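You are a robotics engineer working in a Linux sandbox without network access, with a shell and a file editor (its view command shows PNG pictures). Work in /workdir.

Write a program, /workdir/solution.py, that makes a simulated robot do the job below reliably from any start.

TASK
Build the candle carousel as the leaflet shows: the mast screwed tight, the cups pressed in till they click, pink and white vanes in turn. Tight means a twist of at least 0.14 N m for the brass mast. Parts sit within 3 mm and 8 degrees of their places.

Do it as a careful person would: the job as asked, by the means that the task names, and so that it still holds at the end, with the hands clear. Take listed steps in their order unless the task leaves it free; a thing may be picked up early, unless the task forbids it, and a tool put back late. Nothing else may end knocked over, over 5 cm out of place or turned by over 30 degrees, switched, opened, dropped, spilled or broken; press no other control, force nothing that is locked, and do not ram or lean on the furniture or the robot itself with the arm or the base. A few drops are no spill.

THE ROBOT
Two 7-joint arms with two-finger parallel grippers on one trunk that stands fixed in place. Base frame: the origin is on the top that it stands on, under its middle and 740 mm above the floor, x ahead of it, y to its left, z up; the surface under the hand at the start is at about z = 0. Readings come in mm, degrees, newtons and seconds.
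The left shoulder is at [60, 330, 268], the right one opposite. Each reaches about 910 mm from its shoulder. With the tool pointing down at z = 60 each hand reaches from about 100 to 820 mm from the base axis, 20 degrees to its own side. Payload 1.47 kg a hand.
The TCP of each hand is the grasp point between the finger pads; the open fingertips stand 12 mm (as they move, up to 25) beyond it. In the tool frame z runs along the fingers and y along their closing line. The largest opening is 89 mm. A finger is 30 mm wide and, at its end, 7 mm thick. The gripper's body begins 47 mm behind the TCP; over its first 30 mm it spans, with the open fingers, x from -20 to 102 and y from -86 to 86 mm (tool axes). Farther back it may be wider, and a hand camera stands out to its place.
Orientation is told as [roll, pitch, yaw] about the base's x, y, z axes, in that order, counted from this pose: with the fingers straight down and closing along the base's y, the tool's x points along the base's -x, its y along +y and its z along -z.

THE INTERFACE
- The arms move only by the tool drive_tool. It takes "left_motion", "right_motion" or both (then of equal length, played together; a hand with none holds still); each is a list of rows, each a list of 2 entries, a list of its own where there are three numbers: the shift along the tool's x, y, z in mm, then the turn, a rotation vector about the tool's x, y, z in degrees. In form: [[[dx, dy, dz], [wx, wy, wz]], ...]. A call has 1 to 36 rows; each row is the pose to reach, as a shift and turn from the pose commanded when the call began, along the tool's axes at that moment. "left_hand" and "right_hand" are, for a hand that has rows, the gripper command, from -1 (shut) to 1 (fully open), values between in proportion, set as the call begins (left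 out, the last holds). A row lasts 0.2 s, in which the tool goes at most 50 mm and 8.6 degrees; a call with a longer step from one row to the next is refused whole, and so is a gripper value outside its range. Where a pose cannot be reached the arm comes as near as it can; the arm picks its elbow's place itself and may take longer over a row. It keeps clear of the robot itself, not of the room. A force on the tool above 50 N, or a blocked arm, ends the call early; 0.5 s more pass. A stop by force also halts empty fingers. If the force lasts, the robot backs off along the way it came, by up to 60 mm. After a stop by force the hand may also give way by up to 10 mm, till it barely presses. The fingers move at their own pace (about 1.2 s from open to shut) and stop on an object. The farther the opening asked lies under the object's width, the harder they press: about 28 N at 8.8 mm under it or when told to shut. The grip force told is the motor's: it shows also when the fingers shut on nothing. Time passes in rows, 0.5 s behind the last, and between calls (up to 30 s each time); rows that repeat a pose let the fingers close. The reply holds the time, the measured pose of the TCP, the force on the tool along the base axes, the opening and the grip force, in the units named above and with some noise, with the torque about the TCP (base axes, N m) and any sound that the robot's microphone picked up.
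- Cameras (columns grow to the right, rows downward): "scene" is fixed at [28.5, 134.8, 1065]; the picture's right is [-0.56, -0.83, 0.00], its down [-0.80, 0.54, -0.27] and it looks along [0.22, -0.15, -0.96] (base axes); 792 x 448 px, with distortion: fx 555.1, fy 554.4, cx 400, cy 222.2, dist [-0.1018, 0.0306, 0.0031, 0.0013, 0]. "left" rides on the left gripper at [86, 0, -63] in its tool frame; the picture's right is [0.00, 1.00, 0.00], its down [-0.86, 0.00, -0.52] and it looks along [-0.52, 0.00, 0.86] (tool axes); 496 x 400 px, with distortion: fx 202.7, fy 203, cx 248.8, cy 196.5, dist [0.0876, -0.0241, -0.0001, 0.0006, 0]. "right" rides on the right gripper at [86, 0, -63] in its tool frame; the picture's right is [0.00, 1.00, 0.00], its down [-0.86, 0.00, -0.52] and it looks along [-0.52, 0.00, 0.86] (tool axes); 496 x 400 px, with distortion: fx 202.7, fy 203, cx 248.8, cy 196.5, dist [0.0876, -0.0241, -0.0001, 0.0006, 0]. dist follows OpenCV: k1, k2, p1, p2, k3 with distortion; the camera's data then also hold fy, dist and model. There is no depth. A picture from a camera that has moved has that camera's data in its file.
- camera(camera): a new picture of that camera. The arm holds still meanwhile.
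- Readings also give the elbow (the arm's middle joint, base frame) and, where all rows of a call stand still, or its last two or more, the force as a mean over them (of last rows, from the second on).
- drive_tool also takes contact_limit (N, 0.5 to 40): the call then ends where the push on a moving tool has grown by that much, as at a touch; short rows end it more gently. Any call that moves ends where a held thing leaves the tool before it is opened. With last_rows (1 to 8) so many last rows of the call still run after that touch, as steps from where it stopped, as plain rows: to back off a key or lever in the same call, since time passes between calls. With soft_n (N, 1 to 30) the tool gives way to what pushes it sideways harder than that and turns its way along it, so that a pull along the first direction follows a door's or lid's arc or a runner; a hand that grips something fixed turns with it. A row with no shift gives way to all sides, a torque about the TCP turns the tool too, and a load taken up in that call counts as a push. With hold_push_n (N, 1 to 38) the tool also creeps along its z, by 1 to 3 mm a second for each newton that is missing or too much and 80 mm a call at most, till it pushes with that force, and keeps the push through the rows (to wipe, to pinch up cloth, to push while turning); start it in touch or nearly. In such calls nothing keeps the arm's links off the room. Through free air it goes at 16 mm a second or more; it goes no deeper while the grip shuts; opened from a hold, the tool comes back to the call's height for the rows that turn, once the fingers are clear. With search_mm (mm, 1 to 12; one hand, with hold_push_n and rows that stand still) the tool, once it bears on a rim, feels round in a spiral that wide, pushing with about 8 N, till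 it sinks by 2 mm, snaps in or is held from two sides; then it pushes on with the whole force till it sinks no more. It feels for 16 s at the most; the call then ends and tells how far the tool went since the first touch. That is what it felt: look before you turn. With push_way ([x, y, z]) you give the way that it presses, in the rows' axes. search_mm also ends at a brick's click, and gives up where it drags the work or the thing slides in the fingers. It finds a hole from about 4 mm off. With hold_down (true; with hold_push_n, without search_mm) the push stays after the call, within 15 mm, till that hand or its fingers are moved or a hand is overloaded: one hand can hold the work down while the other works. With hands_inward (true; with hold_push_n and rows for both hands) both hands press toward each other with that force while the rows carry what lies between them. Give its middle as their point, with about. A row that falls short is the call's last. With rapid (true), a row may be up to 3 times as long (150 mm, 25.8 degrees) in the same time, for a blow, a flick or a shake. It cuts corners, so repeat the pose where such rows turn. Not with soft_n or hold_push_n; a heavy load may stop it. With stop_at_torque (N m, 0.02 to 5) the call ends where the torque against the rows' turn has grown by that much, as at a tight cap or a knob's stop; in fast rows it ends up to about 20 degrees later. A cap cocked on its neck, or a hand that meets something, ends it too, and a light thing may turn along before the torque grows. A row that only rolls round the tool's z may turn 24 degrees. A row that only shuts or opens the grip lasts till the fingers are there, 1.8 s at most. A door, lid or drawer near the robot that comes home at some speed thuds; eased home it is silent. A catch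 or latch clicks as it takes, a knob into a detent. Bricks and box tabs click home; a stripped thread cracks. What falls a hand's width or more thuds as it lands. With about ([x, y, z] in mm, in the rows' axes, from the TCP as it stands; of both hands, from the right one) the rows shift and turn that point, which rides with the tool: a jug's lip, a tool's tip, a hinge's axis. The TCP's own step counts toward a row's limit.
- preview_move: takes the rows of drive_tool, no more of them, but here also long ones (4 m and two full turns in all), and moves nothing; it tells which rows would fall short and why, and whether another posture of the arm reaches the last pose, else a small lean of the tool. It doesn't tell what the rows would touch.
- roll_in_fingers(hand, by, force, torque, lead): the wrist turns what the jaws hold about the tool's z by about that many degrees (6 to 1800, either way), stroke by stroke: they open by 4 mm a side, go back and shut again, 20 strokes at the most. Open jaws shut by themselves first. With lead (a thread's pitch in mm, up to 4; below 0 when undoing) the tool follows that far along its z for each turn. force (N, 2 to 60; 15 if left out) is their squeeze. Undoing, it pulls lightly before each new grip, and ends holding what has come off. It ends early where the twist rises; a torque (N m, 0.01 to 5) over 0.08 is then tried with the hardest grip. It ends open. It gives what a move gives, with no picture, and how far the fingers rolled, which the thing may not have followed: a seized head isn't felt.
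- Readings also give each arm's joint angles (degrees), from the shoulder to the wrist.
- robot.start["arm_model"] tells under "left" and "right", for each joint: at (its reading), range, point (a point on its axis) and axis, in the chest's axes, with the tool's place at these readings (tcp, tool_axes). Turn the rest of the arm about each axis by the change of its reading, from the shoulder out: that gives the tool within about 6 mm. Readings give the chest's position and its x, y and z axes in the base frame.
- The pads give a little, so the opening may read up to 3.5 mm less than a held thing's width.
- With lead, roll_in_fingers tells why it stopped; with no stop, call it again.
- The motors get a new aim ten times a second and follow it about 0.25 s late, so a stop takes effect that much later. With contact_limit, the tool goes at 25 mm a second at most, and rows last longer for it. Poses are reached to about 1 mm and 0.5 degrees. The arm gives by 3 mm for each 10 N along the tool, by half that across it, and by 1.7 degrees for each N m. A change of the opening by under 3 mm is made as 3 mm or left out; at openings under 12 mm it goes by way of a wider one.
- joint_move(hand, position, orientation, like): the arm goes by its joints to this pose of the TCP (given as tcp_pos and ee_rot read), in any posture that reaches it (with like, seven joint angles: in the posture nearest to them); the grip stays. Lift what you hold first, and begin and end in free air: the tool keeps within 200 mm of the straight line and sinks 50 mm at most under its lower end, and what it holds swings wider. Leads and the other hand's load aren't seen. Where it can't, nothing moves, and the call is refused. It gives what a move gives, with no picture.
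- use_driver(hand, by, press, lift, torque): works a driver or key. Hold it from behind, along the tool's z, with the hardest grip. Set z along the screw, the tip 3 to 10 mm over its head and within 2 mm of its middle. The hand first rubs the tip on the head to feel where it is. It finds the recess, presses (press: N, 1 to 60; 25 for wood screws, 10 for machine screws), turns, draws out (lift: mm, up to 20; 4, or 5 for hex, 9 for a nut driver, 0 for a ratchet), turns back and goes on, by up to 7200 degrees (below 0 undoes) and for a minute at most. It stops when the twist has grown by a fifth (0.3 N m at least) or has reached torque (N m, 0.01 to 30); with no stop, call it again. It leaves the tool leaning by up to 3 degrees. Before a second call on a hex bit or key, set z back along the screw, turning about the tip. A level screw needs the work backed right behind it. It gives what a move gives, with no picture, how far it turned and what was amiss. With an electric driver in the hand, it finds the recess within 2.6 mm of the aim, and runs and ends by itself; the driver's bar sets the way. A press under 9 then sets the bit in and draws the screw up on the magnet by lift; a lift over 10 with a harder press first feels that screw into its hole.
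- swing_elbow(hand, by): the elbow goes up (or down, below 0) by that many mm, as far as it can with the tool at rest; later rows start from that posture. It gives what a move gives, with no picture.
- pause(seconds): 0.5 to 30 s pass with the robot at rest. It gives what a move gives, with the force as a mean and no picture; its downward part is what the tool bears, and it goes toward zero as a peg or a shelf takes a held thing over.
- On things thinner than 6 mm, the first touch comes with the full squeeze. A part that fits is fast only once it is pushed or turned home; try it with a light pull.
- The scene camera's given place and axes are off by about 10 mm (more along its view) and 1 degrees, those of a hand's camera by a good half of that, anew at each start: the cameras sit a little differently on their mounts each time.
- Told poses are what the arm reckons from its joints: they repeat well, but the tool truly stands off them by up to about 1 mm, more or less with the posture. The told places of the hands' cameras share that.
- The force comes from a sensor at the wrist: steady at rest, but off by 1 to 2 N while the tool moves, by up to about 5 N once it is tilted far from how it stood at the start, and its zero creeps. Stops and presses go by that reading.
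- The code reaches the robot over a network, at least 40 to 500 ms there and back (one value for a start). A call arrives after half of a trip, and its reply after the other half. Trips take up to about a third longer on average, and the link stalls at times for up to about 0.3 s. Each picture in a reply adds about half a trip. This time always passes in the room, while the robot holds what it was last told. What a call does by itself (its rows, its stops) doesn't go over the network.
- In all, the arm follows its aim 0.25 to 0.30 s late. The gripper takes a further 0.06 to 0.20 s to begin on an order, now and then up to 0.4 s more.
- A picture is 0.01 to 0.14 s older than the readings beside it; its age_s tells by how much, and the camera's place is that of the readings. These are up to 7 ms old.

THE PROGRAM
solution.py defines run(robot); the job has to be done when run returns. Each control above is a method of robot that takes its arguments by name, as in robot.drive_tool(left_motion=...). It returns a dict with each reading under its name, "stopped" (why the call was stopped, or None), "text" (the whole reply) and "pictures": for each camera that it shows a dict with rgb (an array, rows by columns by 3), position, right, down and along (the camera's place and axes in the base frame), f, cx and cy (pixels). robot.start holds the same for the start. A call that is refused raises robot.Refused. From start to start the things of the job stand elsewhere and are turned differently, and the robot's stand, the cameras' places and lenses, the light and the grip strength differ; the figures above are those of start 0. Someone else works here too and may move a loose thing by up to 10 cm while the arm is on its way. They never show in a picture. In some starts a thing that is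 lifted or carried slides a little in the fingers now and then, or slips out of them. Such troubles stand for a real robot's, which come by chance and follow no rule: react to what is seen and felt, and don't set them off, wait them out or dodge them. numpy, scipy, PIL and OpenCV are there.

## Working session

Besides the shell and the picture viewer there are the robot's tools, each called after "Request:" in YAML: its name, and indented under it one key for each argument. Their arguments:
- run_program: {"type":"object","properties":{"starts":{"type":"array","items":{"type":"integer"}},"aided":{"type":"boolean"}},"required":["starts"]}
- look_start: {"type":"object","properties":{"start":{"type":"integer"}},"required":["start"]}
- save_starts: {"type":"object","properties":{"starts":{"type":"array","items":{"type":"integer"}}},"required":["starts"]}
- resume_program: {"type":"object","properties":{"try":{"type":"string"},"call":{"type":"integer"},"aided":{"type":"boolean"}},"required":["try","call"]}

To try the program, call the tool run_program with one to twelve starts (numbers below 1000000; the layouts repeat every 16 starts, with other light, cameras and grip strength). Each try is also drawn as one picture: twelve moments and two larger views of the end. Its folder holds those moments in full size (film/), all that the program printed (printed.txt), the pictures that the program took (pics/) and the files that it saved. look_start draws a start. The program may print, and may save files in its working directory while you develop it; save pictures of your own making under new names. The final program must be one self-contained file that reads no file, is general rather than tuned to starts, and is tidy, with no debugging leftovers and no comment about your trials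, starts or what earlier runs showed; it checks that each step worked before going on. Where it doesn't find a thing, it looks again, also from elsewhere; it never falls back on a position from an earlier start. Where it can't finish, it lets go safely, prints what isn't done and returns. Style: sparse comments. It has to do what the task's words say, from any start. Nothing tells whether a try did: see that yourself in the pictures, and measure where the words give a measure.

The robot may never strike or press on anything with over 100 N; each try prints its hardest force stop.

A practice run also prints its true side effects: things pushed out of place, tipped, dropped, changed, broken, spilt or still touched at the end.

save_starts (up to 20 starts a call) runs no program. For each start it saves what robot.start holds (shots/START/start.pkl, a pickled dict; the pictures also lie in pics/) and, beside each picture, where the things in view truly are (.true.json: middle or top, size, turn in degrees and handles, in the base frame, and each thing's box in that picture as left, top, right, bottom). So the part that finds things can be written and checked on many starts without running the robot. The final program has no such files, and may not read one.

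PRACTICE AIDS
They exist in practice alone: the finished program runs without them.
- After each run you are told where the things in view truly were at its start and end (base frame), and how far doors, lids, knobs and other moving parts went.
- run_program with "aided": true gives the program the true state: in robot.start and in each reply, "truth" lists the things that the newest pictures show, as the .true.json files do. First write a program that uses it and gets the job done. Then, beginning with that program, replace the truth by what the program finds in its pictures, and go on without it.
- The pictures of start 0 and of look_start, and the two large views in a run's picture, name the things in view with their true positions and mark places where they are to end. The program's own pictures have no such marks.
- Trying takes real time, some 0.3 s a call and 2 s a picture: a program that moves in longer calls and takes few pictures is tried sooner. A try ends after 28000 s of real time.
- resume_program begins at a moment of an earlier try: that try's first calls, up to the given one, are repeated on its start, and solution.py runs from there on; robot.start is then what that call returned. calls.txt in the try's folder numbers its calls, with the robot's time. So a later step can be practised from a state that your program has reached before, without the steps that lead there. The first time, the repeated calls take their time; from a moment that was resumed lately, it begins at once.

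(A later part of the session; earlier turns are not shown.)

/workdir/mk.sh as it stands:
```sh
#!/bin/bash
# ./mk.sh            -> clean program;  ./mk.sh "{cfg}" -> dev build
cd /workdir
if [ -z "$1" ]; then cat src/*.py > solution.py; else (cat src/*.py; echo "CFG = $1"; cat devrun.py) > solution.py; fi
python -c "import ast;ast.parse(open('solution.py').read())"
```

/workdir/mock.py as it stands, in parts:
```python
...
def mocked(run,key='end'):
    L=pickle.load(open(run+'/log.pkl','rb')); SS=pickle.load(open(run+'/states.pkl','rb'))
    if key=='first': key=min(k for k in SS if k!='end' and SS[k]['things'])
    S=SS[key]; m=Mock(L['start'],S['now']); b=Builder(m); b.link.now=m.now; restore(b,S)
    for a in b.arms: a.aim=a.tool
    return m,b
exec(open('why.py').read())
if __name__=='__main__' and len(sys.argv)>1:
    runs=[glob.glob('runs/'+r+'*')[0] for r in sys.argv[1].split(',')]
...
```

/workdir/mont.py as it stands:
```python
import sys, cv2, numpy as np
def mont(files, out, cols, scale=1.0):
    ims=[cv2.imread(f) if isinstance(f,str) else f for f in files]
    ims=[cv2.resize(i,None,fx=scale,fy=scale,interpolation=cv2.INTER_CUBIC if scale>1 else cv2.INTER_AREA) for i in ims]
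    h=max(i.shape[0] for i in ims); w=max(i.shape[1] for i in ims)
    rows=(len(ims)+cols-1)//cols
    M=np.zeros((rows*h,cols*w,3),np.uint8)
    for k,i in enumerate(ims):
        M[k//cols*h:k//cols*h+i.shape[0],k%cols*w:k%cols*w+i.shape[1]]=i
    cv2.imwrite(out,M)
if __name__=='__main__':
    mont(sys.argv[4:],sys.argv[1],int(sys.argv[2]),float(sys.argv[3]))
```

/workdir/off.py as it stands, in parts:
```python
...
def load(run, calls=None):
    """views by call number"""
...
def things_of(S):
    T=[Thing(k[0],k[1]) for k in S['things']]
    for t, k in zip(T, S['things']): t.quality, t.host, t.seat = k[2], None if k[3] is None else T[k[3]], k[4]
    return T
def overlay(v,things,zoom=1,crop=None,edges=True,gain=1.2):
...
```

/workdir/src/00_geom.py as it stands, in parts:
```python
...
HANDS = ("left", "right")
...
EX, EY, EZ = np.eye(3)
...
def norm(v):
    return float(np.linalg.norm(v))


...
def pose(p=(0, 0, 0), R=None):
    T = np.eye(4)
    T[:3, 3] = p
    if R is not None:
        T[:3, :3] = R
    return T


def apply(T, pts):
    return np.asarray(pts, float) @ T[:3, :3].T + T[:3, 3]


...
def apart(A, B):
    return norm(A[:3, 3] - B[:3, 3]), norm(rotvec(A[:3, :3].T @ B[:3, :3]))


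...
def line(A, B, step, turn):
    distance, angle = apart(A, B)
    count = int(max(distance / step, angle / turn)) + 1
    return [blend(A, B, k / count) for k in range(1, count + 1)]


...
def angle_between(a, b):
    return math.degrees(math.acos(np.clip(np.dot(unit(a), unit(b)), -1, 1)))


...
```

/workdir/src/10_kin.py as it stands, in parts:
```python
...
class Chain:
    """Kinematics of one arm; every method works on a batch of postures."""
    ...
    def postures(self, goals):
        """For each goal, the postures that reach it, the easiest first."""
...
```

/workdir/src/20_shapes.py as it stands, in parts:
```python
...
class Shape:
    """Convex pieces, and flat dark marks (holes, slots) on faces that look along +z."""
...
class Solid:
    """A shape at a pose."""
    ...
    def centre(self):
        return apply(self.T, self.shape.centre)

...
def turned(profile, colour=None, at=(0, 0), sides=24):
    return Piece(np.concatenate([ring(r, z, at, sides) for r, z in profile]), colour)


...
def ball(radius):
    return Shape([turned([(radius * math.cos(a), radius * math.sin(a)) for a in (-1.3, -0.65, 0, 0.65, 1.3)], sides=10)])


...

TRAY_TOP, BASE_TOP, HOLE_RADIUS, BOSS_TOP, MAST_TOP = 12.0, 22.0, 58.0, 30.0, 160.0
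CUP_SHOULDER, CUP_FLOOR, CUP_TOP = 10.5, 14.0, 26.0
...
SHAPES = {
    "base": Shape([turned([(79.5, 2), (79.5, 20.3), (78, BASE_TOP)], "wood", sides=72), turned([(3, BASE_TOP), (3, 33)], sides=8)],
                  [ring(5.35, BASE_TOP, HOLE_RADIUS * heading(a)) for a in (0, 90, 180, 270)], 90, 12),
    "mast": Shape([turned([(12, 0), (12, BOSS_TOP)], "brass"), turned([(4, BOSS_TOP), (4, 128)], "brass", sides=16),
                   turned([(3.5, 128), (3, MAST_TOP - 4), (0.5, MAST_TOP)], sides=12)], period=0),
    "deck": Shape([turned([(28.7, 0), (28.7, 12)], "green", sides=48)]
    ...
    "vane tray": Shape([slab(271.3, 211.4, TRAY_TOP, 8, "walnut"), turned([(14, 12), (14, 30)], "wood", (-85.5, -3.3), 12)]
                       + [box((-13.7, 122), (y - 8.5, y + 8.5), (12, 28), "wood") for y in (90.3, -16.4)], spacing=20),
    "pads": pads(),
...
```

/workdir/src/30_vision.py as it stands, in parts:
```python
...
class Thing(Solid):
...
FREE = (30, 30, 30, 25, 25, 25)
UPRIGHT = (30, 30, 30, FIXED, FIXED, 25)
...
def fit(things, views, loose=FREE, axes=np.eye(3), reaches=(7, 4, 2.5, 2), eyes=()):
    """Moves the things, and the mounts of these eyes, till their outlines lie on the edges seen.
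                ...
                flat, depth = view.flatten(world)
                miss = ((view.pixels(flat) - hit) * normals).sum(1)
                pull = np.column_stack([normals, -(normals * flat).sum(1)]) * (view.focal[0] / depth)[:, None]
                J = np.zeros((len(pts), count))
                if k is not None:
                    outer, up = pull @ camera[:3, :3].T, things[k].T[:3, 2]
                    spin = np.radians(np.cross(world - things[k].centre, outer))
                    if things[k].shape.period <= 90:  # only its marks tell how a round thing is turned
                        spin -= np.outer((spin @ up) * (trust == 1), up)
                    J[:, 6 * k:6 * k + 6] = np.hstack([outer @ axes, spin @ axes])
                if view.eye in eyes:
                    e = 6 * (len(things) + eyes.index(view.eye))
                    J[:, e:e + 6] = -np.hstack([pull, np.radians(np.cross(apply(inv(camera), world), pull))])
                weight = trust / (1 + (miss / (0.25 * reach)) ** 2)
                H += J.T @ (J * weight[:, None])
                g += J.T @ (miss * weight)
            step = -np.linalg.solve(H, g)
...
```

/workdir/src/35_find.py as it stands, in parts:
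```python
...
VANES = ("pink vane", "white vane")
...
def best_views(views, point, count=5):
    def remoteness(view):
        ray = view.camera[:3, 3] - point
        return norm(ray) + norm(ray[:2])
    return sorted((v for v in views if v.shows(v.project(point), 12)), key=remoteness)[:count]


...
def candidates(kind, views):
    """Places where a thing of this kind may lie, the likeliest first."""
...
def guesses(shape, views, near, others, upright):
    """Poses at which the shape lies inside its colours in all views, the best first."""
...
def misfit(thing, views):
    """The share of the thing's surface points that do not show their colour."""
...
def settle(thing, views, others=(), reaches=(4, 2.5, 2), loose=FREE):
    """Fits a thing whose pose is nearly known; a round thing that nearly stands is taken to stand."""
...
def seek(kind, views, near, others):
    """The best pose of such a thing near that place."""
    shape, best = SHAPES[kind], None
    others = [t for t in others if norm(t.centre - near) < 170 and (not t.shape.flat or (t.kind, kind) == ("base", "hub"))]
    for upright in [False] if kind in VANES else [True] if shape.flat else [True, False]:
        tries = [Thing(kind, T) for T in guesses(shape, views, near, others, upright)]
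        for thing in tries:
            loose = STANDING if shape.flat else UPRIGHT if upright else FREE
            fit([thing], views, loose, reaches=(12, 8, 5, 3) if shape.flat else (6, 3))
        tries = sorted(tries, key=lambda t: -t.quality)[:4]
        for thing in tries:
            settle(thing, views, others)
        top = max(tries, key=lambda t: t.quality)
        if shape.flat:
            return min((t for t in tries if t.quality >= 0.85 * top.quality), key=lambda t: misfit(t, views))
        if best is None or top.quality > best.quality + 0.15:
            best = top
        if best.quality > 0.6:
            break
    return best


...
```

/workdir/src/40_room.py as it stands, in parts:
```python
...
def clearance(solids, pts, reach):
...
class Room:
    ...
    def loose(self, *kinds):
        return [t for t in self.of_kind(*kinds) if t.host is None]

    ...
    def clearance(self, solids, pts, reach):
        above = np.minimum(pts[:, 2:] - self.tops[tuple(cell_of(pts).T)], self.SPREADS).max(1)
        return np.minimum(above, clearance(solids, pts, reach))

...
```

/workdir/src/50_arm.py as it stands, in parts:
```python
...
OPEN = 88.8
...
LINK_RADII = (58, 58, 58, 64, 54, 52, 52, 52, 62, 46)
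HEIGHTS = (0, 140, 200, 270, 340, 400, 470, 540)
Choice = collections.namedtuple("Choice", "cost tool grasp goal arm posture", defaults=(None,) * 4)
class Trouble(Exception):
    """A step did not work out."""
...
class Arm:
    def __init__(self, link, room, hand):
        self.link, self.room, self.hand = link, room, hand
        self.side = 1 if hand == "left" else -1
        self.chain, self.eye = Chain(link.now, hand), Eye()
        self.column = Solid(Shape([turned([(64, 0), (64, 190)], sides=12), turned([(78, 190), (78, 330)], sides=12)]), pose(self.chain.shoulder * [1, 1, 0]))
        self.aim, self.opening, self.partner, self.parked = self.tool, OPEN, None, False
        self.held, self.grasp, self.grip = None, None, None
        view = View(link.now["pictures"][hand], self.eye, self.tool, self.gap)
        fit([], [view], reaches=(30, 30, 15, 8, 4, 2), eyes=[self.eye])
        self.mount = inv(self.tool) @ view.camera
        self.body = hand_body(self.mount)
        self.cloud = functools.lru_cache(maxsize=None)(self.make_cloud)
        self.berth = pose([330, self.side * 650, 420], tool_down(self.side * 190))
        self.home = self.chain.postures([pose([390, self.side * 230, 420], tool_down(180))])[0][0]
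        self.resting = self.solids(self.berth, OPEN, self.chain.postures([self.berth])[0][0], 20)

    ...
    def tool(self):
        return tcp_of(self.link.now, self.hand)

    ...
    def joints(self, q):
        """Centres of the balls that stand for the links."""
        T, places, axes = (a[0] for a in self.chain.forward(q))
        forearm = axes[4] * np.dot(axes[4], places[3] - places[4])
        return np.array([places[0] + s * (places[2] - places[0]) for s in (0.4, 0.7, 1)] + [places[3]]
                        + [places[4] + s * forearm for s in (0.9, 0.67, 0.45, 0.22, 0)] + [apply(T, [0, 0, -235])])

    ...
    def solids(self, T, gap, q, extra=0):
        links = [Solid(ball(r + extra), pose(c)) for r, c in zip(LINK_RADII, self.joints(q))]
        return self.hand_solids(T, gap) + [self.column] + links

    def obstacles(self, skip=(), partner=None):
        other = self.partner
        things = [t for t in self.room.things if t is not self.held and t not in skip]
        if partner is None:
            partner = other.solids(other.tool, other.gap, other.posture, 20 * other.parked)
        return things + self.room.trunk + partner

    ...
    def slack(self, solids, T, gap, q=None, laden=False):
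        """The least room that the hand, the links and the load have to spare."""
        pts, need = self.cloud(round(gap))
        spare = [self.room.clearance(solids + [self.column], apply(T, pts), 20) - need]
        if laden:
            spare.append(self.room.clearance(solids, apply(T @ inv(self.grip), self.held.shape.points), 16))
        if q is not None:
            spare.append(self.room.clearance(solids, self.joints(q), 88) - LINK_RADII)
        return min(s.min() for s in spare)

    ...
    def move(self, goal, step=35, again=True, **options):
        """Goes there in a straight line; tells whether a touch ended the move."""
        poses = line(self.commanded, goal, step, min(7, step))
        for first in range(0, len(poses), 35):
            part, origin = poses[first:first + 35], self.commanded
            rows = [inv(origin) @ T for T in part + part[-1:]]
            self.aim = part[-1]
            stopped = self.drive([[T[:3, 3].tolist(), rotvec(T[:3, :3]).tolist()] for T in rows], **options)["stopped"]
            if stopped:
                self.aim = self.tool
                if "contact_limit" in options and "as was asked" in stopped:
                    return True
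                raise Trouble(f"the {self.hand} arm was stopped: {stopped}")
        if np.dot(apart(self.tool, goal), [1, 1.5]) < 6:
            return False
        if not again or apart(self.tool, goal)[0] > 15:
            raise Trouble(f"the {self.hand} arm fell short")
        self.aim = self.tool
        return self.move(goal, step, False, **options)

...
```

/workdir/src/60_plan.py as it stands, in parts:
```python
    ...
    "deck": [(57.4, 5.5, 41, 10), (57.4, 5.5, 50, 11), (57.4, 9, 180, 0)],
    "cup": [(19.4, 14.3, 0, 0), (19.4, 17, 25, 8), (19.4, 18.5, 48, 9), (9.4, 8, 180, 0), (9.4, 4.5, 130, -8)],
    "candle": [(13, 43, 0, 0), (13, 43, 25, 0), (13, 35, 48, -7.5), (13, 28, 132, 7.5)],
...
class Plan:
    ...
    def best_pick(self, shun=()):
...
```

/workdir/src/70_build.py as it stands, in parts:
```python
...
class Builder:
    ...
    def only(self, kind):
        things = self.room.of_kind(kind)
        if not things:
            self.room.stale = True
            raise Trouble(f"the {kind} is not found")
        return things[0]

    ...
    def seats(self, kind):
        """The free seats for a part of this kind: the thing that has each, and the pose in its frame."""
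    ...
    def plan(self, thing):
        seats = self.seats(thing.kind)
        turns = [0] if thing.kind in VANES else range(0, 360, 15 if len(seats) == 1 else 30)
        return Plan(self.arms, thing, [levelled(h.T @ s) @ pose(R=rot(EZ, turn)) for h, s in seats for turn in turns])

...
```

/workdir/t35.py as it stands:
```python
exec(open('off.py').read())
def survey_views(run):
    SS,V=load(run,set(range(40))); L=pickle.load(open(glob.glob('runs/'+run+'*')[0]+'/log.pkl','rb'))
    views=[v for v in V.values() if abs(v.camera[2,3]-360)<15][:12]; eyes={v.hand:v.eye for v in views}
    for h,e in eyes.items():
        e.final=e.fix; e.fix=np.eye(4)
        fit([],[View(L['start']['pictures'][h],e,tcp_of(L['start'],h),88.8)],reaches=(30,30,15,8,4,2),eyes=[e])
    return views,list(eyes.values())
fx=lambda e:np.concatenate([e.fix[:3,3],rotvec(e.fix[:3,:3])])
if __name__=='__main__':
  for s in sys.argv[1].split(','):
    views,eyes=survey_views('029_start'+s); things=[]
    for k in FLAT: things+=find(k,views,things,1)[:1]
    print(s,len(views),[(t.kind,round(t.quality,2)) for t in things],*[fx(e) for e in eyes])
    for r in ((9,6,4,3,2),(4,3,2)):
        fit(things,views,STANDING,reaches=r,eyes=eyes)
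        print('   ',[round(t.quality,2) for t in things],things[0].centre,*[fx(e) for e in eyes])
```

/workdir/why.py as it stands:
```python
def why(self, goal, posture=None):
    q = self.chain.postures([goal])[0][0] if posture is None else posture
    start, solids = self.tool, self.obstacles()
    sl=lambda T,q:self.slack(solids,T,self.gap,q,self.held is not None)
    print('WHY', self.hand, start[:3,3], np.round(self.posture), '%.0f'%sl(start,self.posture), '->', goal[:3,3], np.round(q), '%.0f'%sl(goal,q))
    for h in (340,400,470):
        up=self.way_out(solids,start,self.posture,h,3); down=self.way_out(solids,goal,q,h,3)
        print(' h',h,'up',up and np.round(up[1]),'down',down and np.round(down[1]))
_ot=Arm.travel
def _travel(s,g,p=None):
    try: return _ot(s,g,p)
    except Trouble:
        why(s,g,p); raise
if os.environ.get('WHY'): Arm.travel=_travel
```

```bash
cd /workdir && cat > t40.py <<'E'
exec(open('mock.py').read().split("if __name__")[0])
m,b=mocked('runs/036_start0'); out=pickle.load(open('runs/036_start0/keep.pkl','rb'))
res=collections.defaultdict(list)
for hand,own,L,q,why,br,lean,d,qp in out:
    arm=b.arms[HANDS.index(hand)]; other=arm.partner
    if q is None: continue
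    pts,need=arm.cloud(30); P=apply(L,pts); col=(arm if own else other).column
    c=clearance([col],P,200); k=c.argmin()
    J=arm.joints(q); cj=clearance([col],J[4:],300)-LINK_RADII[4:]
    if own: links=[Solid(ball(r),pose(c_)) for r,c_ in zip(LINK_RADII[:3],J[:3])]
    else: links=other.solids(other.tool,OPEN,np.array(qp))[4:]
    cl=min(clearance(links,P,200).min(),(clearance(links,J[-4:],300)-LINK_RADII[-4:]).min())
    res[hand[0],'own' if own else 'oth',why.split()[-2][:5] if 'joint' not in why else 'joint'].append((c[k],cj.min(),cl,br,P[k,2],*pts[k],q[3],d+40))
for k,v in sorted(res.items()):
    v=np.array(v); v=v[np.argsort(-v[:,:3].min(1))]
    print(k,len(v),'min-of-three percentiles',np.percentile(v[:,:3].min(1),[0,25,50,75,90,100]).round())
    if k[2]!='joint':
        for r in v[:6]: print('    hand %.0f link %.0f arm %.0f br %.0f z %.0f pt(%.0f %.0f %.0f) q4 %.0f dist %.0f'%tuple(r))
E
python t40.py
```

```text
('l', 'oth', 'other') 19 min-of-three percentiles [-17.  -6.  -1.   5.  28.  37.]
    hand 37 link 45 arm 81 br 74 z 190 pt(-22 52 -80) q4 116 dist 166
    hand 39 link 37 arm 105 br 70 z 141 pt(-57 -17 -116) q4 113 dist 159
    hand 26 link 26 arm 99 br 9 z 156 pt(-57 17 -116) q4 77 dist 148
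    hand 11 link 10 arm 89 br 61 z 198 pt(11 -56 -173) q4 110 dist 135
    hand 8 link 59 arm 63 br 54 z 247 pt(-7 67 -47) q4 102 dist 153
    hand 1 link 63 arm 81 br 72 z 245 pt(-7 67 -47) q4 99 dist 132
('l', 'oth', 'robot') 31 min-of-three percentiles [ -4.   7.  12.  17.  21. 136.]
    hand 136 link 153 arm 174 br 78 z 157 pt(-7 -67 -47) q4 136 dist 275
    hand 111 link 122 arm 176 br 74 z 86 pt(-7 -63 -61) q4 131 dist 243
    hand 27 link 100 arm 139 br 50 z 105 pt(-8 -29 17) q4 119 dist 123
    hand 21 link 99 arm 91 br 72 z 184 pt(-15 23 25) q4 124 dist 127
    hand 21 link 68 arm 137 br 48 z 74 pt(-7 57 -34) q4 90 dist 117
    hand 19 link 98 arm 178 br 10 z 35 pt(-15 -23 25) q4 105 dist 118
('l', 'own', 'robot') 59 min-of-three percentiles [-29.  -7.  -1.  11.  18.  22.]
    hand 22 link 56 arm 77 br -13 z 35 pt(-15 -23 25) q4 162 dist 120
    hand 22 link 57 arm 77 br -14 z 35 pt(-15 -23 25) q4 162 dist 120
    hand 21 link 26 arm 57 br 51 z 68 pt(-7 57 -34) q4 168 dist 126
    hand 21 link 67 arm 84 br -25 z 35 pt(-15 -23 25) q4 160 dist 116
    hand 21 link 66 arm 84 br -21 z 35 pt(-15 15 25) q4 160 dist 112
    hand 19 link 61 arm 78 br -25 z 35 pt(-15 -23 25) q4 160 dist 118
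('r', 'oth', 'other') 32 min-of-three percentiles [-6. 20. 31. 48. 51. 57.]
    hand 57 link 66 arm 86 br -68 z 280 pt(-22 -52 -80) q4 115 dist 189
    hand 55 link 105 arm 103 br -66 z 284 pt(114 -16 -84) q4 122 dist 229
    hand 52 link 132 arm 99 br -66 z 184 pt(-15 23 25) q4 133 dist 157
    hand 51 link 117 arm 104 br -38 z 184 pt(-15 23 25) q4 120 dist 161
    hand 51 link 117 arm 104 br -41 z 184 pt(-15 23 25) q4 122 dist 160
    hand 49 link 55 arm 109 br -51 z 141 pt(-57 17 -116) q4 114 dist 177
('r', 'oth', 'robot') 18 min-of-three percentiles [ -1.   8.  12.  17.  32. 132.]
    hand 132 link 162 arm 190 br -59 z 146 pt(-7 67 -47) q4 136 dist 256
    hand 57 link 109 arm 114 br -48 z 236 pt(-7 67 -47) q4 121 dist 179
    hand 21 link 51 arm 109 br -25 z 70 pt(-7 -67 -47) q4 47 dist 138
    hand 21 link 49 arm 102 br -23 z 85 pt(-7 -67 -47) q4 40 dist 139
    hand 18 link 86 arm 134 br -35 z 35 pt(-15 23 25) q4 113 dist 118
    hand 14 link 116 arm 171 br -49 z 35 pt(-15 15 25) q4 117 dist 107
('r', 'own', 'robot') 61 min-of-three percentiles [-27.  -5.   1.  11.  19. 105.]
    hand 121 link 105 arm 119 br 75 z 105 pt(-15 -23 25) q4 142 dist 232
    hand 23 link 60 arm 77 br -16 z 35 pt(-15 -23 25) q4 160 dist 121
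    hand 22 link 43 arm 68 br -1 z 35 pt(-15 23 25) q4 164 dist 120
    hand 21 link 39 arm 59 br 61 z 53 pt(-7 57 -34) q4 168 dist 123
    hand 21 link 40 arm 67 br -12 z 35 pt(-15 23 25) q4 165 dist 118
    hand 19 link 62 arm 80 br -28 z 35 pt(-15 23 25) q4 161 dist 120
```

```bash
cd /workdir && python - <<'E'
def sub(p,a,b,n=1):
    s=open(p).read(); assert s.count(a)>=1,(p,a); open(p,'w').write(s.replace(a,b) if n==0 else s.replace(a,b,n))
p='src/50_arm.py'
sub(p,'''        self.column = Solid(Shape([turned([(64, 0), (64, 190)], sides=12), turned([(78, 190), (78, 330)], sides=12)]), pose(self.chain.shoulder * [1, 1, 0]))
''','''        foot = pose(self.chain.shoulder * [1, 1, 0])
        self.column = Solid(Shape([turned([(82, 0), (82, 330)])]), foot)
        self.girth = Solid(Shape([turned([(82, 90), (130, 170), (130, 330)])]), foot)
''')
sub(p,'''        self.held, self.grasp, self.grip = None, None, None
''','''        self.held, self.grasp, self.grip, self.barred = None, None, None, []
''')
sub(p,"self.chain.postures([self.berth])[0][0], 20)","self.chain.postures([self.berth])[0][0], SHYNESS)")
sub(p,"[self.column] + links","[self.column, self.girth] + links")
sub(p,"20 * other.parked","SHYNESS * other.parked")
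sub(p,"HEIGHTS = (0,","SHYNESS = 65  # how far the robot keeps one arm from the other\nHEIGHTS = (0,")
sub(p,'''        if laden:
            spare''','''        spare += [np.dot(apart(T, barred), [1, 1.5]) - 10 for barred in self.barred]
        if laden:
            spare''')
sub(p,'''            raise Trouble(f"the {self.hand} arm fell short")''','''            self.barred.append(line(self.tool, goal, 8, 5)[0])
            raise Trouble(f"the {self.hand} arm fell short")''')
p='src/30_vision.py'
sub(p,"np.outer((spin @ up) * (trust == 1), up)","np.outer((spin @ up) * ((trust == 1) | (things[k].shape.period == 0)), up)")
p='src/60_plan.py'
sub(p,'''(19.4, 18.5, 48, 9), (9.4''','''(19.4, 18.5, 48, 9), (19.4, 20, 25, -4), (19.4, 21, 36, -9),
            (9.4''')
E
grep -n "def line" -A8 src/00_geom.py; grep -n "def turned" -A6 src/20_shapes.py
cat > t42.py <<'E'
exec(open('off.py').read())
for r in sorted(glob.glob('runs/029*')+glob.glob('runs/032*')+glob.glob('runs/033*0'),key=lambda r:int(r.split('start')[1])):
    SS=pickle.load(open(r+'/states.pkl','rb')); key=min(k for k in SS if k!='end' and SS[k]['things']); T=things_of(SS[key])
    o=[]
    for t in T:
        for n,p in (('L',[60,330]),('R',[60,-330]),('T',[0,0])):
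            d=norm(t.centre[:2]-p)
            if d<150 and not t.shape.flat: o.append('%s:%s%.0f'%(t.kind[:4],n,d))
    print(r[5:],len(T),' '.join(o))
E
python t42.py
```

```text
82:def line(A, B, step, turn):
83-    distance, angle = apart(A, B)
84-    count = int(max(distance / step, angle / turn)) + 1
85-    return [blend(A, B, k / count) for k in range(1, count + 1)]
86-
87-
88-def frame(z, y):
89-    z = unit(z)
90-    y = unit(np.asarray(y, float) - np.dot(y, z) * z)
87:def turned(profile, colour=None, at=(0, 0), sides=24):
88-    return Piece(np.concatenate([ring(r, z, at, sides) for r, z in profile]), colour)
89-
90-
91-@functools.lru_cache(maxsize=None)
92-def ball(radius):
93-    return Shape([turned([(radius * math.cos(a), radius * math.sin(a)) for a in (-1.3, -0.65, 0, 0.65, 1.3)], sides=10)])
033_start0 20 cup:L133 cup:L138
029_start1 20 cup:L99
029_start2 18 pink:L140
029_start3 20 
029_start4 15 cup:T146
029_start5 20 cup:L138
029_start6 19 cup:L115
029_start7 18 cup:T120
029_start8 20 cup:L142
032_start9 20 hub:T132 cup:L147
032_start10 20 
032_start11 20 
032_start12 20 cup:L145
032_start13 20 cup:L149 pink:T106 cup:L77
032_start14 19 cup:L126
032_start15 19 hub:R139 cup:L131
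```

```bash
cd /workdir && cat > t42.py <<'E'
exec(open('off.py').read())
r='runs/032_start13'
SS=pickle.load(open(r+'/states.pkl','rb')); key=min(k for k in SS if k!='end' and SS[k]['things']); T=things_of(SS[key])
print([(t.centre.round().tolist(),round(angle_between(t.T[:3,2],EZ)),round(t.quality,2)) for t in T if t.kind=='cup'])
L=pickle.load(open(r+'/log.pkl','rb')); print(Chain(L['start'],'left').shoulder)
SS,V=load('032_start13'); c=[t for t in T if t.kind=='cup' and norm(t.centre[:2]-[60,330])<90][0]
vs=best_views(list(V.values()),c.centre,4)
cv2.imwrite('v/a.png',np.hstack([overlay(v,[c],4,(c.centre,45)) for v in vs]))
E
python t42.py; for s in 1 13; do python - <<E
import json,glob
for f in glob.glob('/workdir/shots/$s/pics/*scene*.true.json'):
    d=json.load(open(f)); d=d if isinstance(d,list) else d.get('things',d)
    print([(t['centre'],t.get('tilt')) for t in d if 'cup' in t['name'] and 'board' not in t['name']])
E
done
```

```text
[([101.0, 132.0, 14.0], 0, np.float64(0.65)), ([114.0, 191.0, 13.0], 0, np.float64(0.62)), ([229.0, 533.0, 12.0], 0, np.float64(0.58)), ([45.0, 405.0, 13.0], 0, np.float64(0.71))]
[ 60.  329.8 268. ]
[([220.0, 325.0, 16.0], 0), ([454.0, 76.0, 13.0], 0)]
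[([228.0, 533.0, 13.0], 0), ([100.0, 132.0, 13.0], 0)]
```

View /workdir/v/a.png

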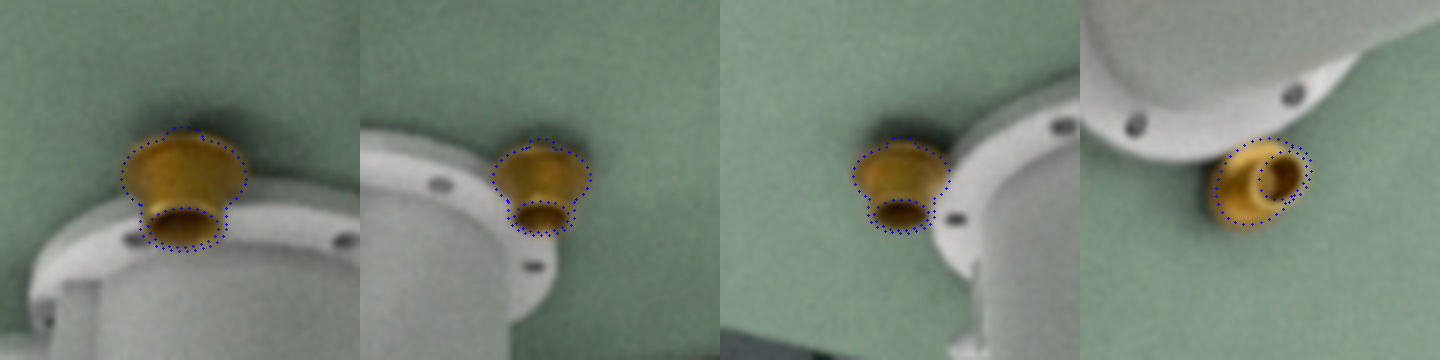

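```bash
cd /workdir && ./mk.sh "{}" && (timeout 560 python mock.py 033_start1 > v/m1.txt 2>&1 &) ; cat t34.py | cut -c1-220; timeout 300 python t34.py 032_start14,032_start15; sleep 100; cat v/m1.txt
```

```text
exec(open('off.py').read())
ims=[]
for run in sorted(sum((glob.glob('runs/'+r+'*') for r in sys.argv[1].split(',')),[]),key=lambda r:int(r.split('start')[1])):
    S=pickle.load(open(run+'/states.pkl','rb'))['end']; T=things_of(S)
    miss={k:n-sum(t.kind==k for t in T) for k,n in COUNTS.items()}
    print(run[5:],{k:v for k,v in miss.items() if v},'minq %.2f'%min(t.quality for t in T),end=' | ')
    im=np.zeros(S['mat'].shape+(3,),np.uint8); im[S['mat']]=(60,130,60); h=S['heights']; im[h>0]=cv2.applyColorMap(np.minimum(h,255).astype(np.uint8),cv2.COLORMAP_HOT)[h>0]
    for t in T:
        c=cv2.convexHull(cell_of(apply(t.T,t.shape.points))[:,::-1].astype(np.int32)); cv2.polylines(im,[c],True,(255,200,0) if t.shape.flat else (255,255,255))
    im=im[::-1,::-1].copy(); cv2.putText(im,run.split('start')[1],(3,195),0,.6,(0,255,255)); ims.append(im)
while len(ims)%4: ims.append(ims[0]*0)
cv2.imwrite('v/a.png',np.vstack([np.hstack(ims[i:i+4]) for i in range(0,len(ims),4)]))
032_start14 {'white vane': 1} minq 0.62 | 032_start15 {'white vane': 1} minq 0.56 | 
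```

View /workdir/v/a.png

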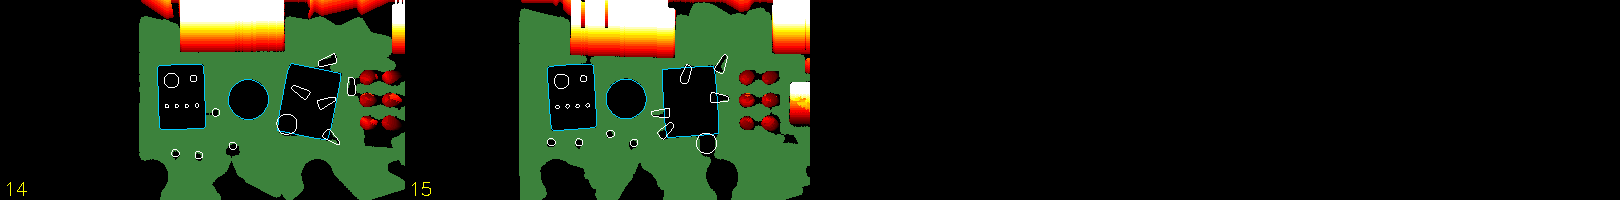

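```bash
cd /workdir && cat > t42.py <<'E'
exec(open('off.py').read())
ims=[]
for s in (14,15):
    SS,V=load('032_start%d'%s); T=things_of(SS['end']); seen={}
    for f in glob.glob('/workdir/shots/%d/pics/*.true.json'%s):
        d=json.load(open(f)); d=d if isinstance(d,list) else d.get('things',d)
        for t in d:
            if t['name']=='white vane': seen[tuple(t['centre'])]=t
    print(s,list(seen),[t.centre.round().tolist() for t in T if t.kind=='white vane'])
    for c in seen:
        if all(norm(t.centre-c)>15 for t in T):
            c=np.array(c,float); vs=best_views(list(V.values()),c,4); print('missing',c,len(vs))
            C=candidates('white vane',list(V.values())); print(len(C),[(i,p.round()) for i,p in enumerate(C) if norm((p-c)[:2])<60])
            ims+=[overlay(v,[],3,(c,60)) for v in vs]
while len(ims)%4: ims.append(ims[0]*0)
cv2.imwrite('v/a.png',np.vstack([np.hstack(ims[i:i+4]) for i in range(0,len(ims),4)]))
E
python t42.py; cat v/m1.txt
```

```text
14 [(202.0, -387.0, 16.0), (357.0, -238.0, 31.0), (409.0, -471.0, 15.0)] [[410.0, -471.0, 16.0], [202.0, -387.0, 17.0]]
missing [ 357. -238.   31.] 4
37 [(0, array([ 356., -256.,   42.]))]
15 [(401.0, -141.0, 31.0), (309.0, -85.0, 16.0), (502.0, -335.0, 11.0)] [[502.0, -335.0, 13.0], [309.0, -84.0, 18.0]]
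missing [ 401. -141.   31.] 4
53 [(0, array([ 404., -160.,   42.]))]
```

View /workdir/v/a.png

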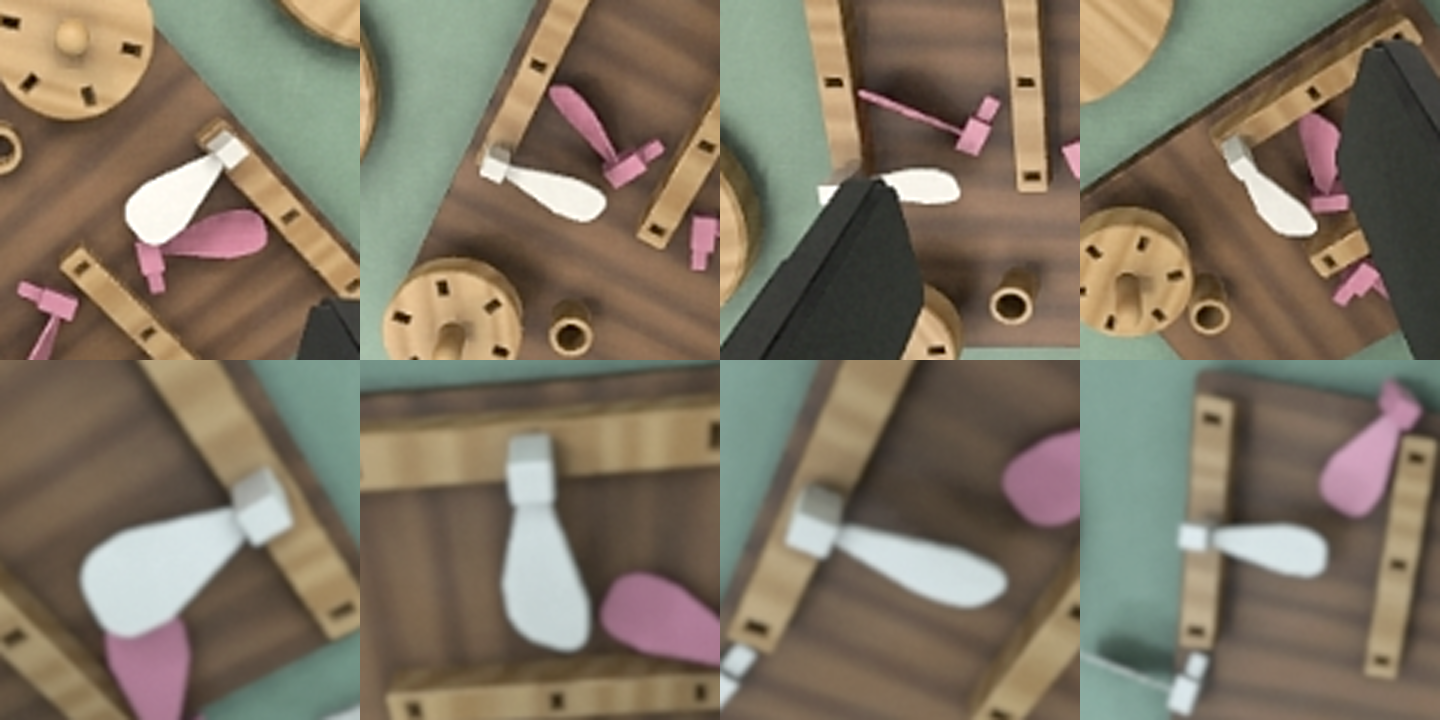

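```bash
cd /workdir && cat v/m1.txt; sed -n '/^class View/,/^class Thing/p' src/30_vision.py
```

```text
class View:
    def __init__(self, picture, eye, tool=None, gap=None):
        axes = np.column_stack([picture["right"], picture["down"], picture["along"]])
        self.told = pose(picture["position"], Rotation.from_matrix(axes).as_matrix())
        self.eye, self.tool, self.gap = eye, tool, gap
        self.rgb = np.asarray(picture["rgb"], np.uint8)
        self.size = np.array(self.rgb.shape[1::-1])
        self.focal = np.array([picture["f"], picture.get("fy", picture["f"])], float)
        self.middle = np.array([picture["cx"], picture["cy"]], float)
        self.dist = np.array(picture.get("dist", np.zeros(5)), float)
        self.scores = {}
        tones = self.tones()[::3, ::3].reshape(-1, 3)
        cast = eye.cast
        for width in (0.11, 0.07, 0.05):
            mat = (np.abs(tones[:, :2] - cast[:2]) < width).all(1) & (tones[:, 2] > 4)
            if mat.mean() < 0.08:
                break
            cast = np.median(tones[mat], axis=0)
        self.cast = eye.cast = cast
        self.blind = self.own_hand()

    @property
    def camera(self):
        return self.told @ self.eye.fix

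    def tones(self):
        log = np.log(cv2.GaussianBlur(self.rgb.astype(np.float32), (0, 0), 0.7) + 4)
        log[..., 0] -= log[..., 1]
        log[..., 2] -= log[..., 1]
        return log[..., [0, 2, 1]]

    def score(self, name):
        """The colour's score for each pixel, 0 to 255."""
        if name not in self.scores:
            a, b, light = np.moveaxis(self.tones() - self.cast.astype(np.float32), 2, 0)
            self.scores[name] = (255 * colour_score(name, a, b, light)).astype(np.uint8)
        return self.scores[name]

    def near(self, name):
        """The best score within two pixels."""
        if (name,) not in self.scores:
            self.scores[name,] = cv2.dilate(self.score(name), np.ones((5, 5)))
        return self.scores[name,]

    def own_hand(self):
        blind = np.zeros(self.rgb.shape[:2], np.uint8)
        if self.tool is not None:
            pads, links = fingers(round(self.gap))
            zone = cv2.dilate(self.draw(pads.pieces + links.pieces, self.tool), np.ones((31, 31), np.uint8))
            dark = cv2.morphologyEx((self.score("black") > 110).astype(np.uint8), cv2.MORPH_OPEN, np.ones((3, 3), np.uint8))
            blind = cv2.morphologyEx(dark & zone, cv2.MORPH_CLOSE, np.ones((5, 5), np.uint8))
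            blind |= cv2.erode(self.draw(links.pieces, self.tool), np.ones((21, 21), np.uint8))
            blind |= self.draw([box((-19, 30), (-52, 52), (-60, -44))], self.tool)
        return cv2.dilate(blind, np.ones((3, 3), np.uint8))

    def behind(self, things, thing):
        """This view, blind where the other things stand before that one."""
        eye, view = self.camera[:3, 3], copy.copy(self)
        ray = thing.centre - eye
        for other in things:
            aside = norm(np.cross(other.centre - eye, unit(ray)))
            nearer = other is not thing and not other.shape.flat and (thing.shape.flat or norm(other.centre - eye) < norm(ray))
            if nearer and aside < other.shape.radius + thing.shape.radius:
                view.blind = view.blind | self.draw(other.shape.pieces, other.T)
        return view

    def pixels(self, flat):
        k1, k2, p1, p2, k3 = self.dist
        x, y = np.clip(flat[..., 0], -5, 5), np.clip(flat[..., 1], -5, 5)
        r = np.minimum(x * x + y * y, 2.6)
        grow = 1 + r * (k1 + r * (k2 + r * k3))
        bent = [x * grow + 2 * p1 * x * y + p2 * (r + 2 * x * x), y * grow + p1 * (r + 2 * y * y) + 2 * p2 * x * y]
        return np.stack(bent, -1) * self.focal + self.middle

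    def flatten(self, pts):
        local = apply(inv(self.camera), pts)
        return local[..., :2] / np.maximum(local[..., 2:], 1), local[..., 2]

    def project(self, pts):
        return self.pixels(self.flatten(pts)[0])

    def shows(self, uv, border=3):
        inside = ((uv > border) & (uv < self.size - 1 - border)).all(-1)
        col, row = np.moveaxis(np.clip(uv + 0.5, 0, self.size - 1).astype(int), -1, 0)
        return inside & (self.blind[row, col] == 0)

    def on_plane(self, uv, z):
        K = np.array([[self.focal[0], 0, self.middle[0]], [0, self.focal[1], self.middle[1]], [0, 0, 1]])
        flat = cv2.undistortPoints(np.asarray(uv, float).reshape(-1, 1, 2), K, self.dist)[:, 0]
        rays = np.column_stack([flat, np.ones(len(flat))]) @ self.camera[:3, :3].T
        origin = self.camera[:3, 3]
        return origin + rays * ((z - origin[2]) / np.minimum(rays[:, 2:], -0.05))

    def draw(self, pieces, T):
        mask = np.zeros(self.rgb.shape[:2], np.uint8)
        steps = np.linspace(0, 1, 6)[:, None, None]
        for piece in pieces:
            flat, depth = self.flatten(apply(T, piece.vertices))
            if depth.max() > 5:
                hull = cv2.convexHull(flat.astype(np.float32))[:, 0]
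                edge = (hull + steps * (np.roll(hull, -1, 0) - hull)).transpose(1, 0, 2).reshape(-1, 2)
                cv2.fillPoly(mask, [np.round(self.pixels(edge) * 8).astype(np.int32)], 1, shift=3)
        return mask


def outline(view, shape, T):
    """Points of the shape's silhouette and marks, with outward picture normals and colours."""
    loops = []
    facing = np.dot(T[:3, 2], unit(view.camera[:3, 3] - T[:3, 3])) > 0.45
    for vertices, colour in [(p.vertices, p.colour) for p in shape.pieces] + [(m, "mark") for m in shape.marks if facing]:
        flat, depth = view.flatten(apply(T, vertices))
        if depth.min() > 10:
            order = cv2.convexHull(flat.astype(np.float32), returnPoints=False)[:, 0]
            corners = flat[order] * view.focal[0]
            sides = np.roll(corners, -1, 0) - corners
            loops.append((vertices[order], depth[order], corners, sides, unit(sides[:, ::-1] * [1, -1]), colour))
    found = [(np.zeros((0, 3)), np.zeros((0, 2)), np.zeros(0, "U8"))]
    for loop in loops:
        vertices, depth, corners, sides, normals, colour = loop
        if colour is None:
            continue
        run = np.concatenate([[0], np.cumsum(np.linalg.norm(sides, axis=1))])
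        at = np.arange(0.9, run[-1], max(2.0, run[-1] / 260))
        i = np.searchsorted(run, at) - 1
        j, s = (i + 1) % len(corners), (at - run[i]) / (run[i + 1] - run[i])
        spots = corners[i] + s[:, None] * sides[i] + 1.2 * normals[i]
        free = np.ones(len(at), bool)
        for other in loops:
            if other is not loop and other[5] != "mark":
                above = other[0][:, 2].min() >= vertices[:, 2].max() - 0.01
                if above or colour != "mark":
                    free &= (spots @ other[4].T - (other[2] * other[4]).sum(1)).max(1) > 0
        s = s * depth[i] / (s * depth[i] + (1 - s) * depth[j])
        pts = vertices[i] + s[:, None] * (vertices[j] - vertices[i])
        found.append((pts[free], normals[i][free], np.full(free.sum(), colour, "U8")))
    return [np.concatenate(part) for part in zip(*found)]


def find_edges(view, shape, T, reach):
    """Model points, normals, the pixels where their edges are seen and their weights, and how many were looked for."""
    pts, normals, colours = outline(view, shape, T)
    uv = view.project(apply(T, pts))
    seen = view.shows(uv - 2 * normals) & view.shows(uv + 2.5 * normals)
    pts, normals, colours, uv = pts[seen], normals[seen], colours[seen], uv[seen]
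    if not len(pts):
        return pts, normals, uv, np.zeros(0), 0
    steps = np.arange(-reach - 2, reach + 2.1, 0.5)
    lines = uv[:, None] + steps[:, None] * normals[:, None]
    rgb = sample(view.rgb, lines).astype(np.float32)
    inside = np.zeros(lines.shape[:2], np.float32)
    for colour in set(colours):
        rows = colours == colour
        if colour == "mark":
            inside[rows] = -2.2 * np.log(rgb[rows, :, 0] + 10)
        else:
            inside[rows] = sample(view.score(colour), lines[rows]) / 255
    drop = (inside[:, 1:-7] + inside[:, 2:-6] - inside[:, 6:-2] - inside[:, 7:-1]) / 2
    change = np.linalg.norm(rgb[:, 3:-5] - rgb[:, 5:-3], axis=2)
    merit = np.minimum(drop, 1) * np.sqrt(change + 2) * (1 - 0.4 * (steps[4:-4] / reach) ** 2)
    best, rows = merit.argmax(1), np.arange(len(pts))
    window = rgb[rows[:, None], best[:, None] + np.arange(9)]
    axis = window[:, :2].mean(1) - window[:, -2:].mean(1)
    slope = np.maximum(((window[:, :-1] - window[:, 1:]) * axis[:, None]).sum(2), 0) ** 2
    offset = steps[4:-4][best] + slope @ np.arange(-1.75, 2, 0.5) / (slope.sum(1) + 1e-6)
    hit = uv + offset[:, None] * normals
    good = (drop[rows, best] > 0.35) & view.shows(hit + 2 * normals)
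    return pts[good], normals[good], hit[good], np.where(colours[good] == "mark", 4.0, 1.0), len(pts)


def pad_edges(view, reach):
    """The edges of the hand's own open fingers."""
    bare = copy.copy(view)
    bare.blind = np.zeros_like(view.blind)
    pts, normals, hit, trust, count = find_edges(bare, SHAPES["pads"], view.tool, reach)
    free = pts[:, 2] > np.where(pts[:, 0] > 0, -2, -19)
    return pts[free], normals[free], hit[free], trust[free], count


class Thing(Solid):
```

```bash
cd /workdir && python - <<'E'
def sub(p,a,b,n=1):
    s=open(p).read(); assert s.count(a)>=1,(p,a); open(p,'w').write(s.replace(a,b) if n==0 else s.replace(a,b,n))
p='src/35_find.py'
sub(p,"for upright in [False] if kind in VANES else [True] if shape.flat else [True, False]:","for upright in [False, True] if kind in VANES else [True, False]:")
E
cat > t43.py <<'E'
exec(open('t35.py').read().split("if __name__")[0])
class A: pass
for s,c in (('032_start14',[356,-256,42.]),('032_start15',[404,-160,42.])):
    SS,V=load(s); views=list(V.values()); c=np.array(c); close=best_views(views,c); T=things_of(SS['end'])
    others=[t for t in T if not t.shape.flat and norm(t.centre-c)<170]
    for up in (False,True):
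        for G in guesses(SHAPES['white vane'],close,c,others,up)[:6]:
            t=Thing('white vane',G); a=(G[:3,3].round(),round(angle_between(G[:3,2],EZ)))
            fit([t],close,UPRIGHT if up else FREE,reaches=(6,3)); q=t.quality; settle(t,close,others)
            print(up,*a,'->',t.T[:3,3].round(),round(angle_between(t.T[:3,2],EZ)),'%.2f %.2f mis %.2f'%(q,t.quality,misfit(t,close)))
E
python t43.py; cat v/m1.txt
```

```text
False [ 356. -264.   39.] 125 -> [ 352. -268.   37.] 127 0.30 0.31 mis 0.04
False [ 347. -263.   33.] 53 -> [ 346. -266.   32.] 59 0.34 0.35 mis 0.04
False [ 362. -210.   55.] 177 -> [ 362. -209.   55.] 179 0.72 0.72 mis 0.02
True [ 361. -210.   33.] 0 -> [ 363. -209.   29.] 2 0.71 0.74 mis 0.07
True [ 351. -264.   30.] 0 -> [ 354. -265.   28.] 8 0.26 0.29 mis 0.16
True [ 346. -267.   31.] 0 -> [ 351. -266.   27.] 3 0.12 0.21 mis 0.20
True [ 347. -260.   34.] 0 -> [ 349. -264.   33.] 17 0.09 0.14 mis 0.45
True [ 394. -249.   21.] 0 -> [ 373. -211.   36.] 10 0.19 0.37 mis 0.22
False [ 408. -168.   39.] 123 -> [ 403. -171.   36.] 123 0.27 0.27 mis 0.08
False [ 398. -168.   33.] 47 -> [ 396. -170.   32.] 50 0.27 0.28 mis 0.05
False [ 398. -113.   53.] 177 -> [ 399. -111.   56.] 179 0.73 0.73 mis 0.06
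True [ 398. -112.   33.] 0 -> [ 398. -111.   28.] 1 0.75 0.76 mis 0.08
True [ 403. -169.   27.] 0 -> [ 399. -169.   24.] 4 0.21 0.25 mis 0.14
True [ 397. -161.   14.] 0 -> [ 394. -160.   22.] 12 0.06 0.08 mis 0.45
True [ 443. -175.   19.] 0 -> [ 452. -178.   30.] 16 0.12 0.16 mis 0.65
033_start1 133s sw61 mas:R8/t0/c1 dec:L57.4/t41/c3 cup:L19.4/t25/c9 cup:R19.4/t0/c4 cup:L19.4/t0/c5 cup:L19.4/t36/c25>9.4>19.4 can:L13/t0/c1 can:R13/t0/c3 can:R13/t0/c3 can:L13/t0/c1 hub:R16/t25/c7 pin:R2/t30/c9>12(hub) whi:R12/t20/c15>12(hub) pin:R2/t47/c12>12(hub) whi:L12/t7/c16>12(hub) whi:L12/t3/c14>12(hub) TROUBLE no pink vane is found where it can be taken [mount>fetch]
```

```bash
cd /workdir && python - <<'E'
def sub(p,a,b,n=1):
    s=open(p).read(); assert s.count(a)>=1,(p,a); open(p,'w').write(s.replace(a,b) if n==0 else s.replace(a,b,n))
p='src/35_find.py'
sub(p,"for upright in [False, True] if kind in VANES else [True, False]:","for upright in (True, False):")
sub(p,'''        if best is None or top.quality > best.quality + 0.15:
            best = top
''','''        if upright and kind in VANES and (top.quality < 0.6 or top.T[2, 2] < 0.98 or abs(top.T[2, 3] - RAIL_TOP) > 4):
            continue
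        if best is None or top.quality > best.quality + 0.15:
            best = top
''')
p='src/20_shapes.py'
sub(p,"TRAY_TOP, BASE_TOP, HOLE_RADIUS, BOSS_TOP, MAST_TOP = 12.0, 22.0,","TRAY_TOP, RAIL_TOP, BASE_TOP, HOLE_RADIUS, BOSS_TOP, MAST_TOP = 12.0, 28.0, 22.0,")
sub(p,"(y - 8.5, y + 8.5), (12, 28)","(y - 8.5, y + 8.5), (TRAY_TOP, RAIL_TOP)")
E
cat t32.py | cut -c1-250; cat > t44.py <<'E'
exec(open('mock.py').read().split("if __name__")[0])
# pick options of each loose vane with all else mounted
for r in sys.argv[1].split(','):
    m,b=mocked(glob.glob('runs/'+r+'*')[0],'first'); base=b.only('base')
    for kind in ('mast','deck','cup','candle','hub'):
        for t in b.room.loose(kind):
            h,s=b.seats(kind)[0]; t.T,t.host,t.seat=h.T@s,h,s
    o=[]
    V=b.room.loose(*VANES)
    for t in V:
        b.room.things=[u for u in b.room.things if u not in V]+[t]; t0=time.time()
        P=b.plan(t); p=P.best_pick()
        o.append('%s(%d,%d,%d t%d):%s/%.0fs'%(t.kind[0],*t.centre,angle_between(t.T[:3,2],EZ),'%s%g/t%.0f/c%.0f'%(p.arm.hand[0].upper(),p.grasp.width,angle_between(p.tool[:3,2],-EZ),p.cost) if p else 'NONE',time.time()-t0))
    print(r,' '.join(o),flush=True)
E
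python t44.py 033_start1
```

```text
import os; os.environ['WHY']='1'
exec(open('mock.py').read().split("if __name__")[0])
run=glob.glob('runs/'+sys.argv[1]+'*')[0]; SS=pickle.load(open(run+'/states.pkl','rb')); k=max(k for k in SS if k!='end' and k<=int(sys.argv[2])); print(k)
m,b=mocked(run,k)
for t in b.room.loose(*sys.argv[3].split(',')):
    p=b.plan(t)
    print(describe(t))
    for arm in b.arms:
        P=p.picks(arm,p.grasps); print(arm.hand,len(P),[('%g'%c.grasp.width,round(c.cost),round(angle_between(c.tool[:3,2],-EZ)),arm.can_leave(backed(c.tool,60),c.posture),round(min(99,p.onward(arm,c.grasp)[0]))) for c in P[:12]])
    pick=p.best_pick(); print(pick and describe(pick))
    if pick:
        pick.arm.partner.park(); pick.arm.set_gap(pick.grasp.opening)
        try: pick.arm.travel(backed(pick.tool,60),pick.posture); print('ok')
        except Trouble as e: print(e)
033_start1 p(350,-94,20 t33):NONE/2s p(492,-254,9 t72):R2/t47/c12/1s p(241,-229,25 t90):R2/t30/c9/1s w(182,-63,19 t78):R12/t20/c13/2s w(177,36,8 t73):L12/t3/c12/2s w(327,-337,11 t87):L12/t7/c12/2s
```

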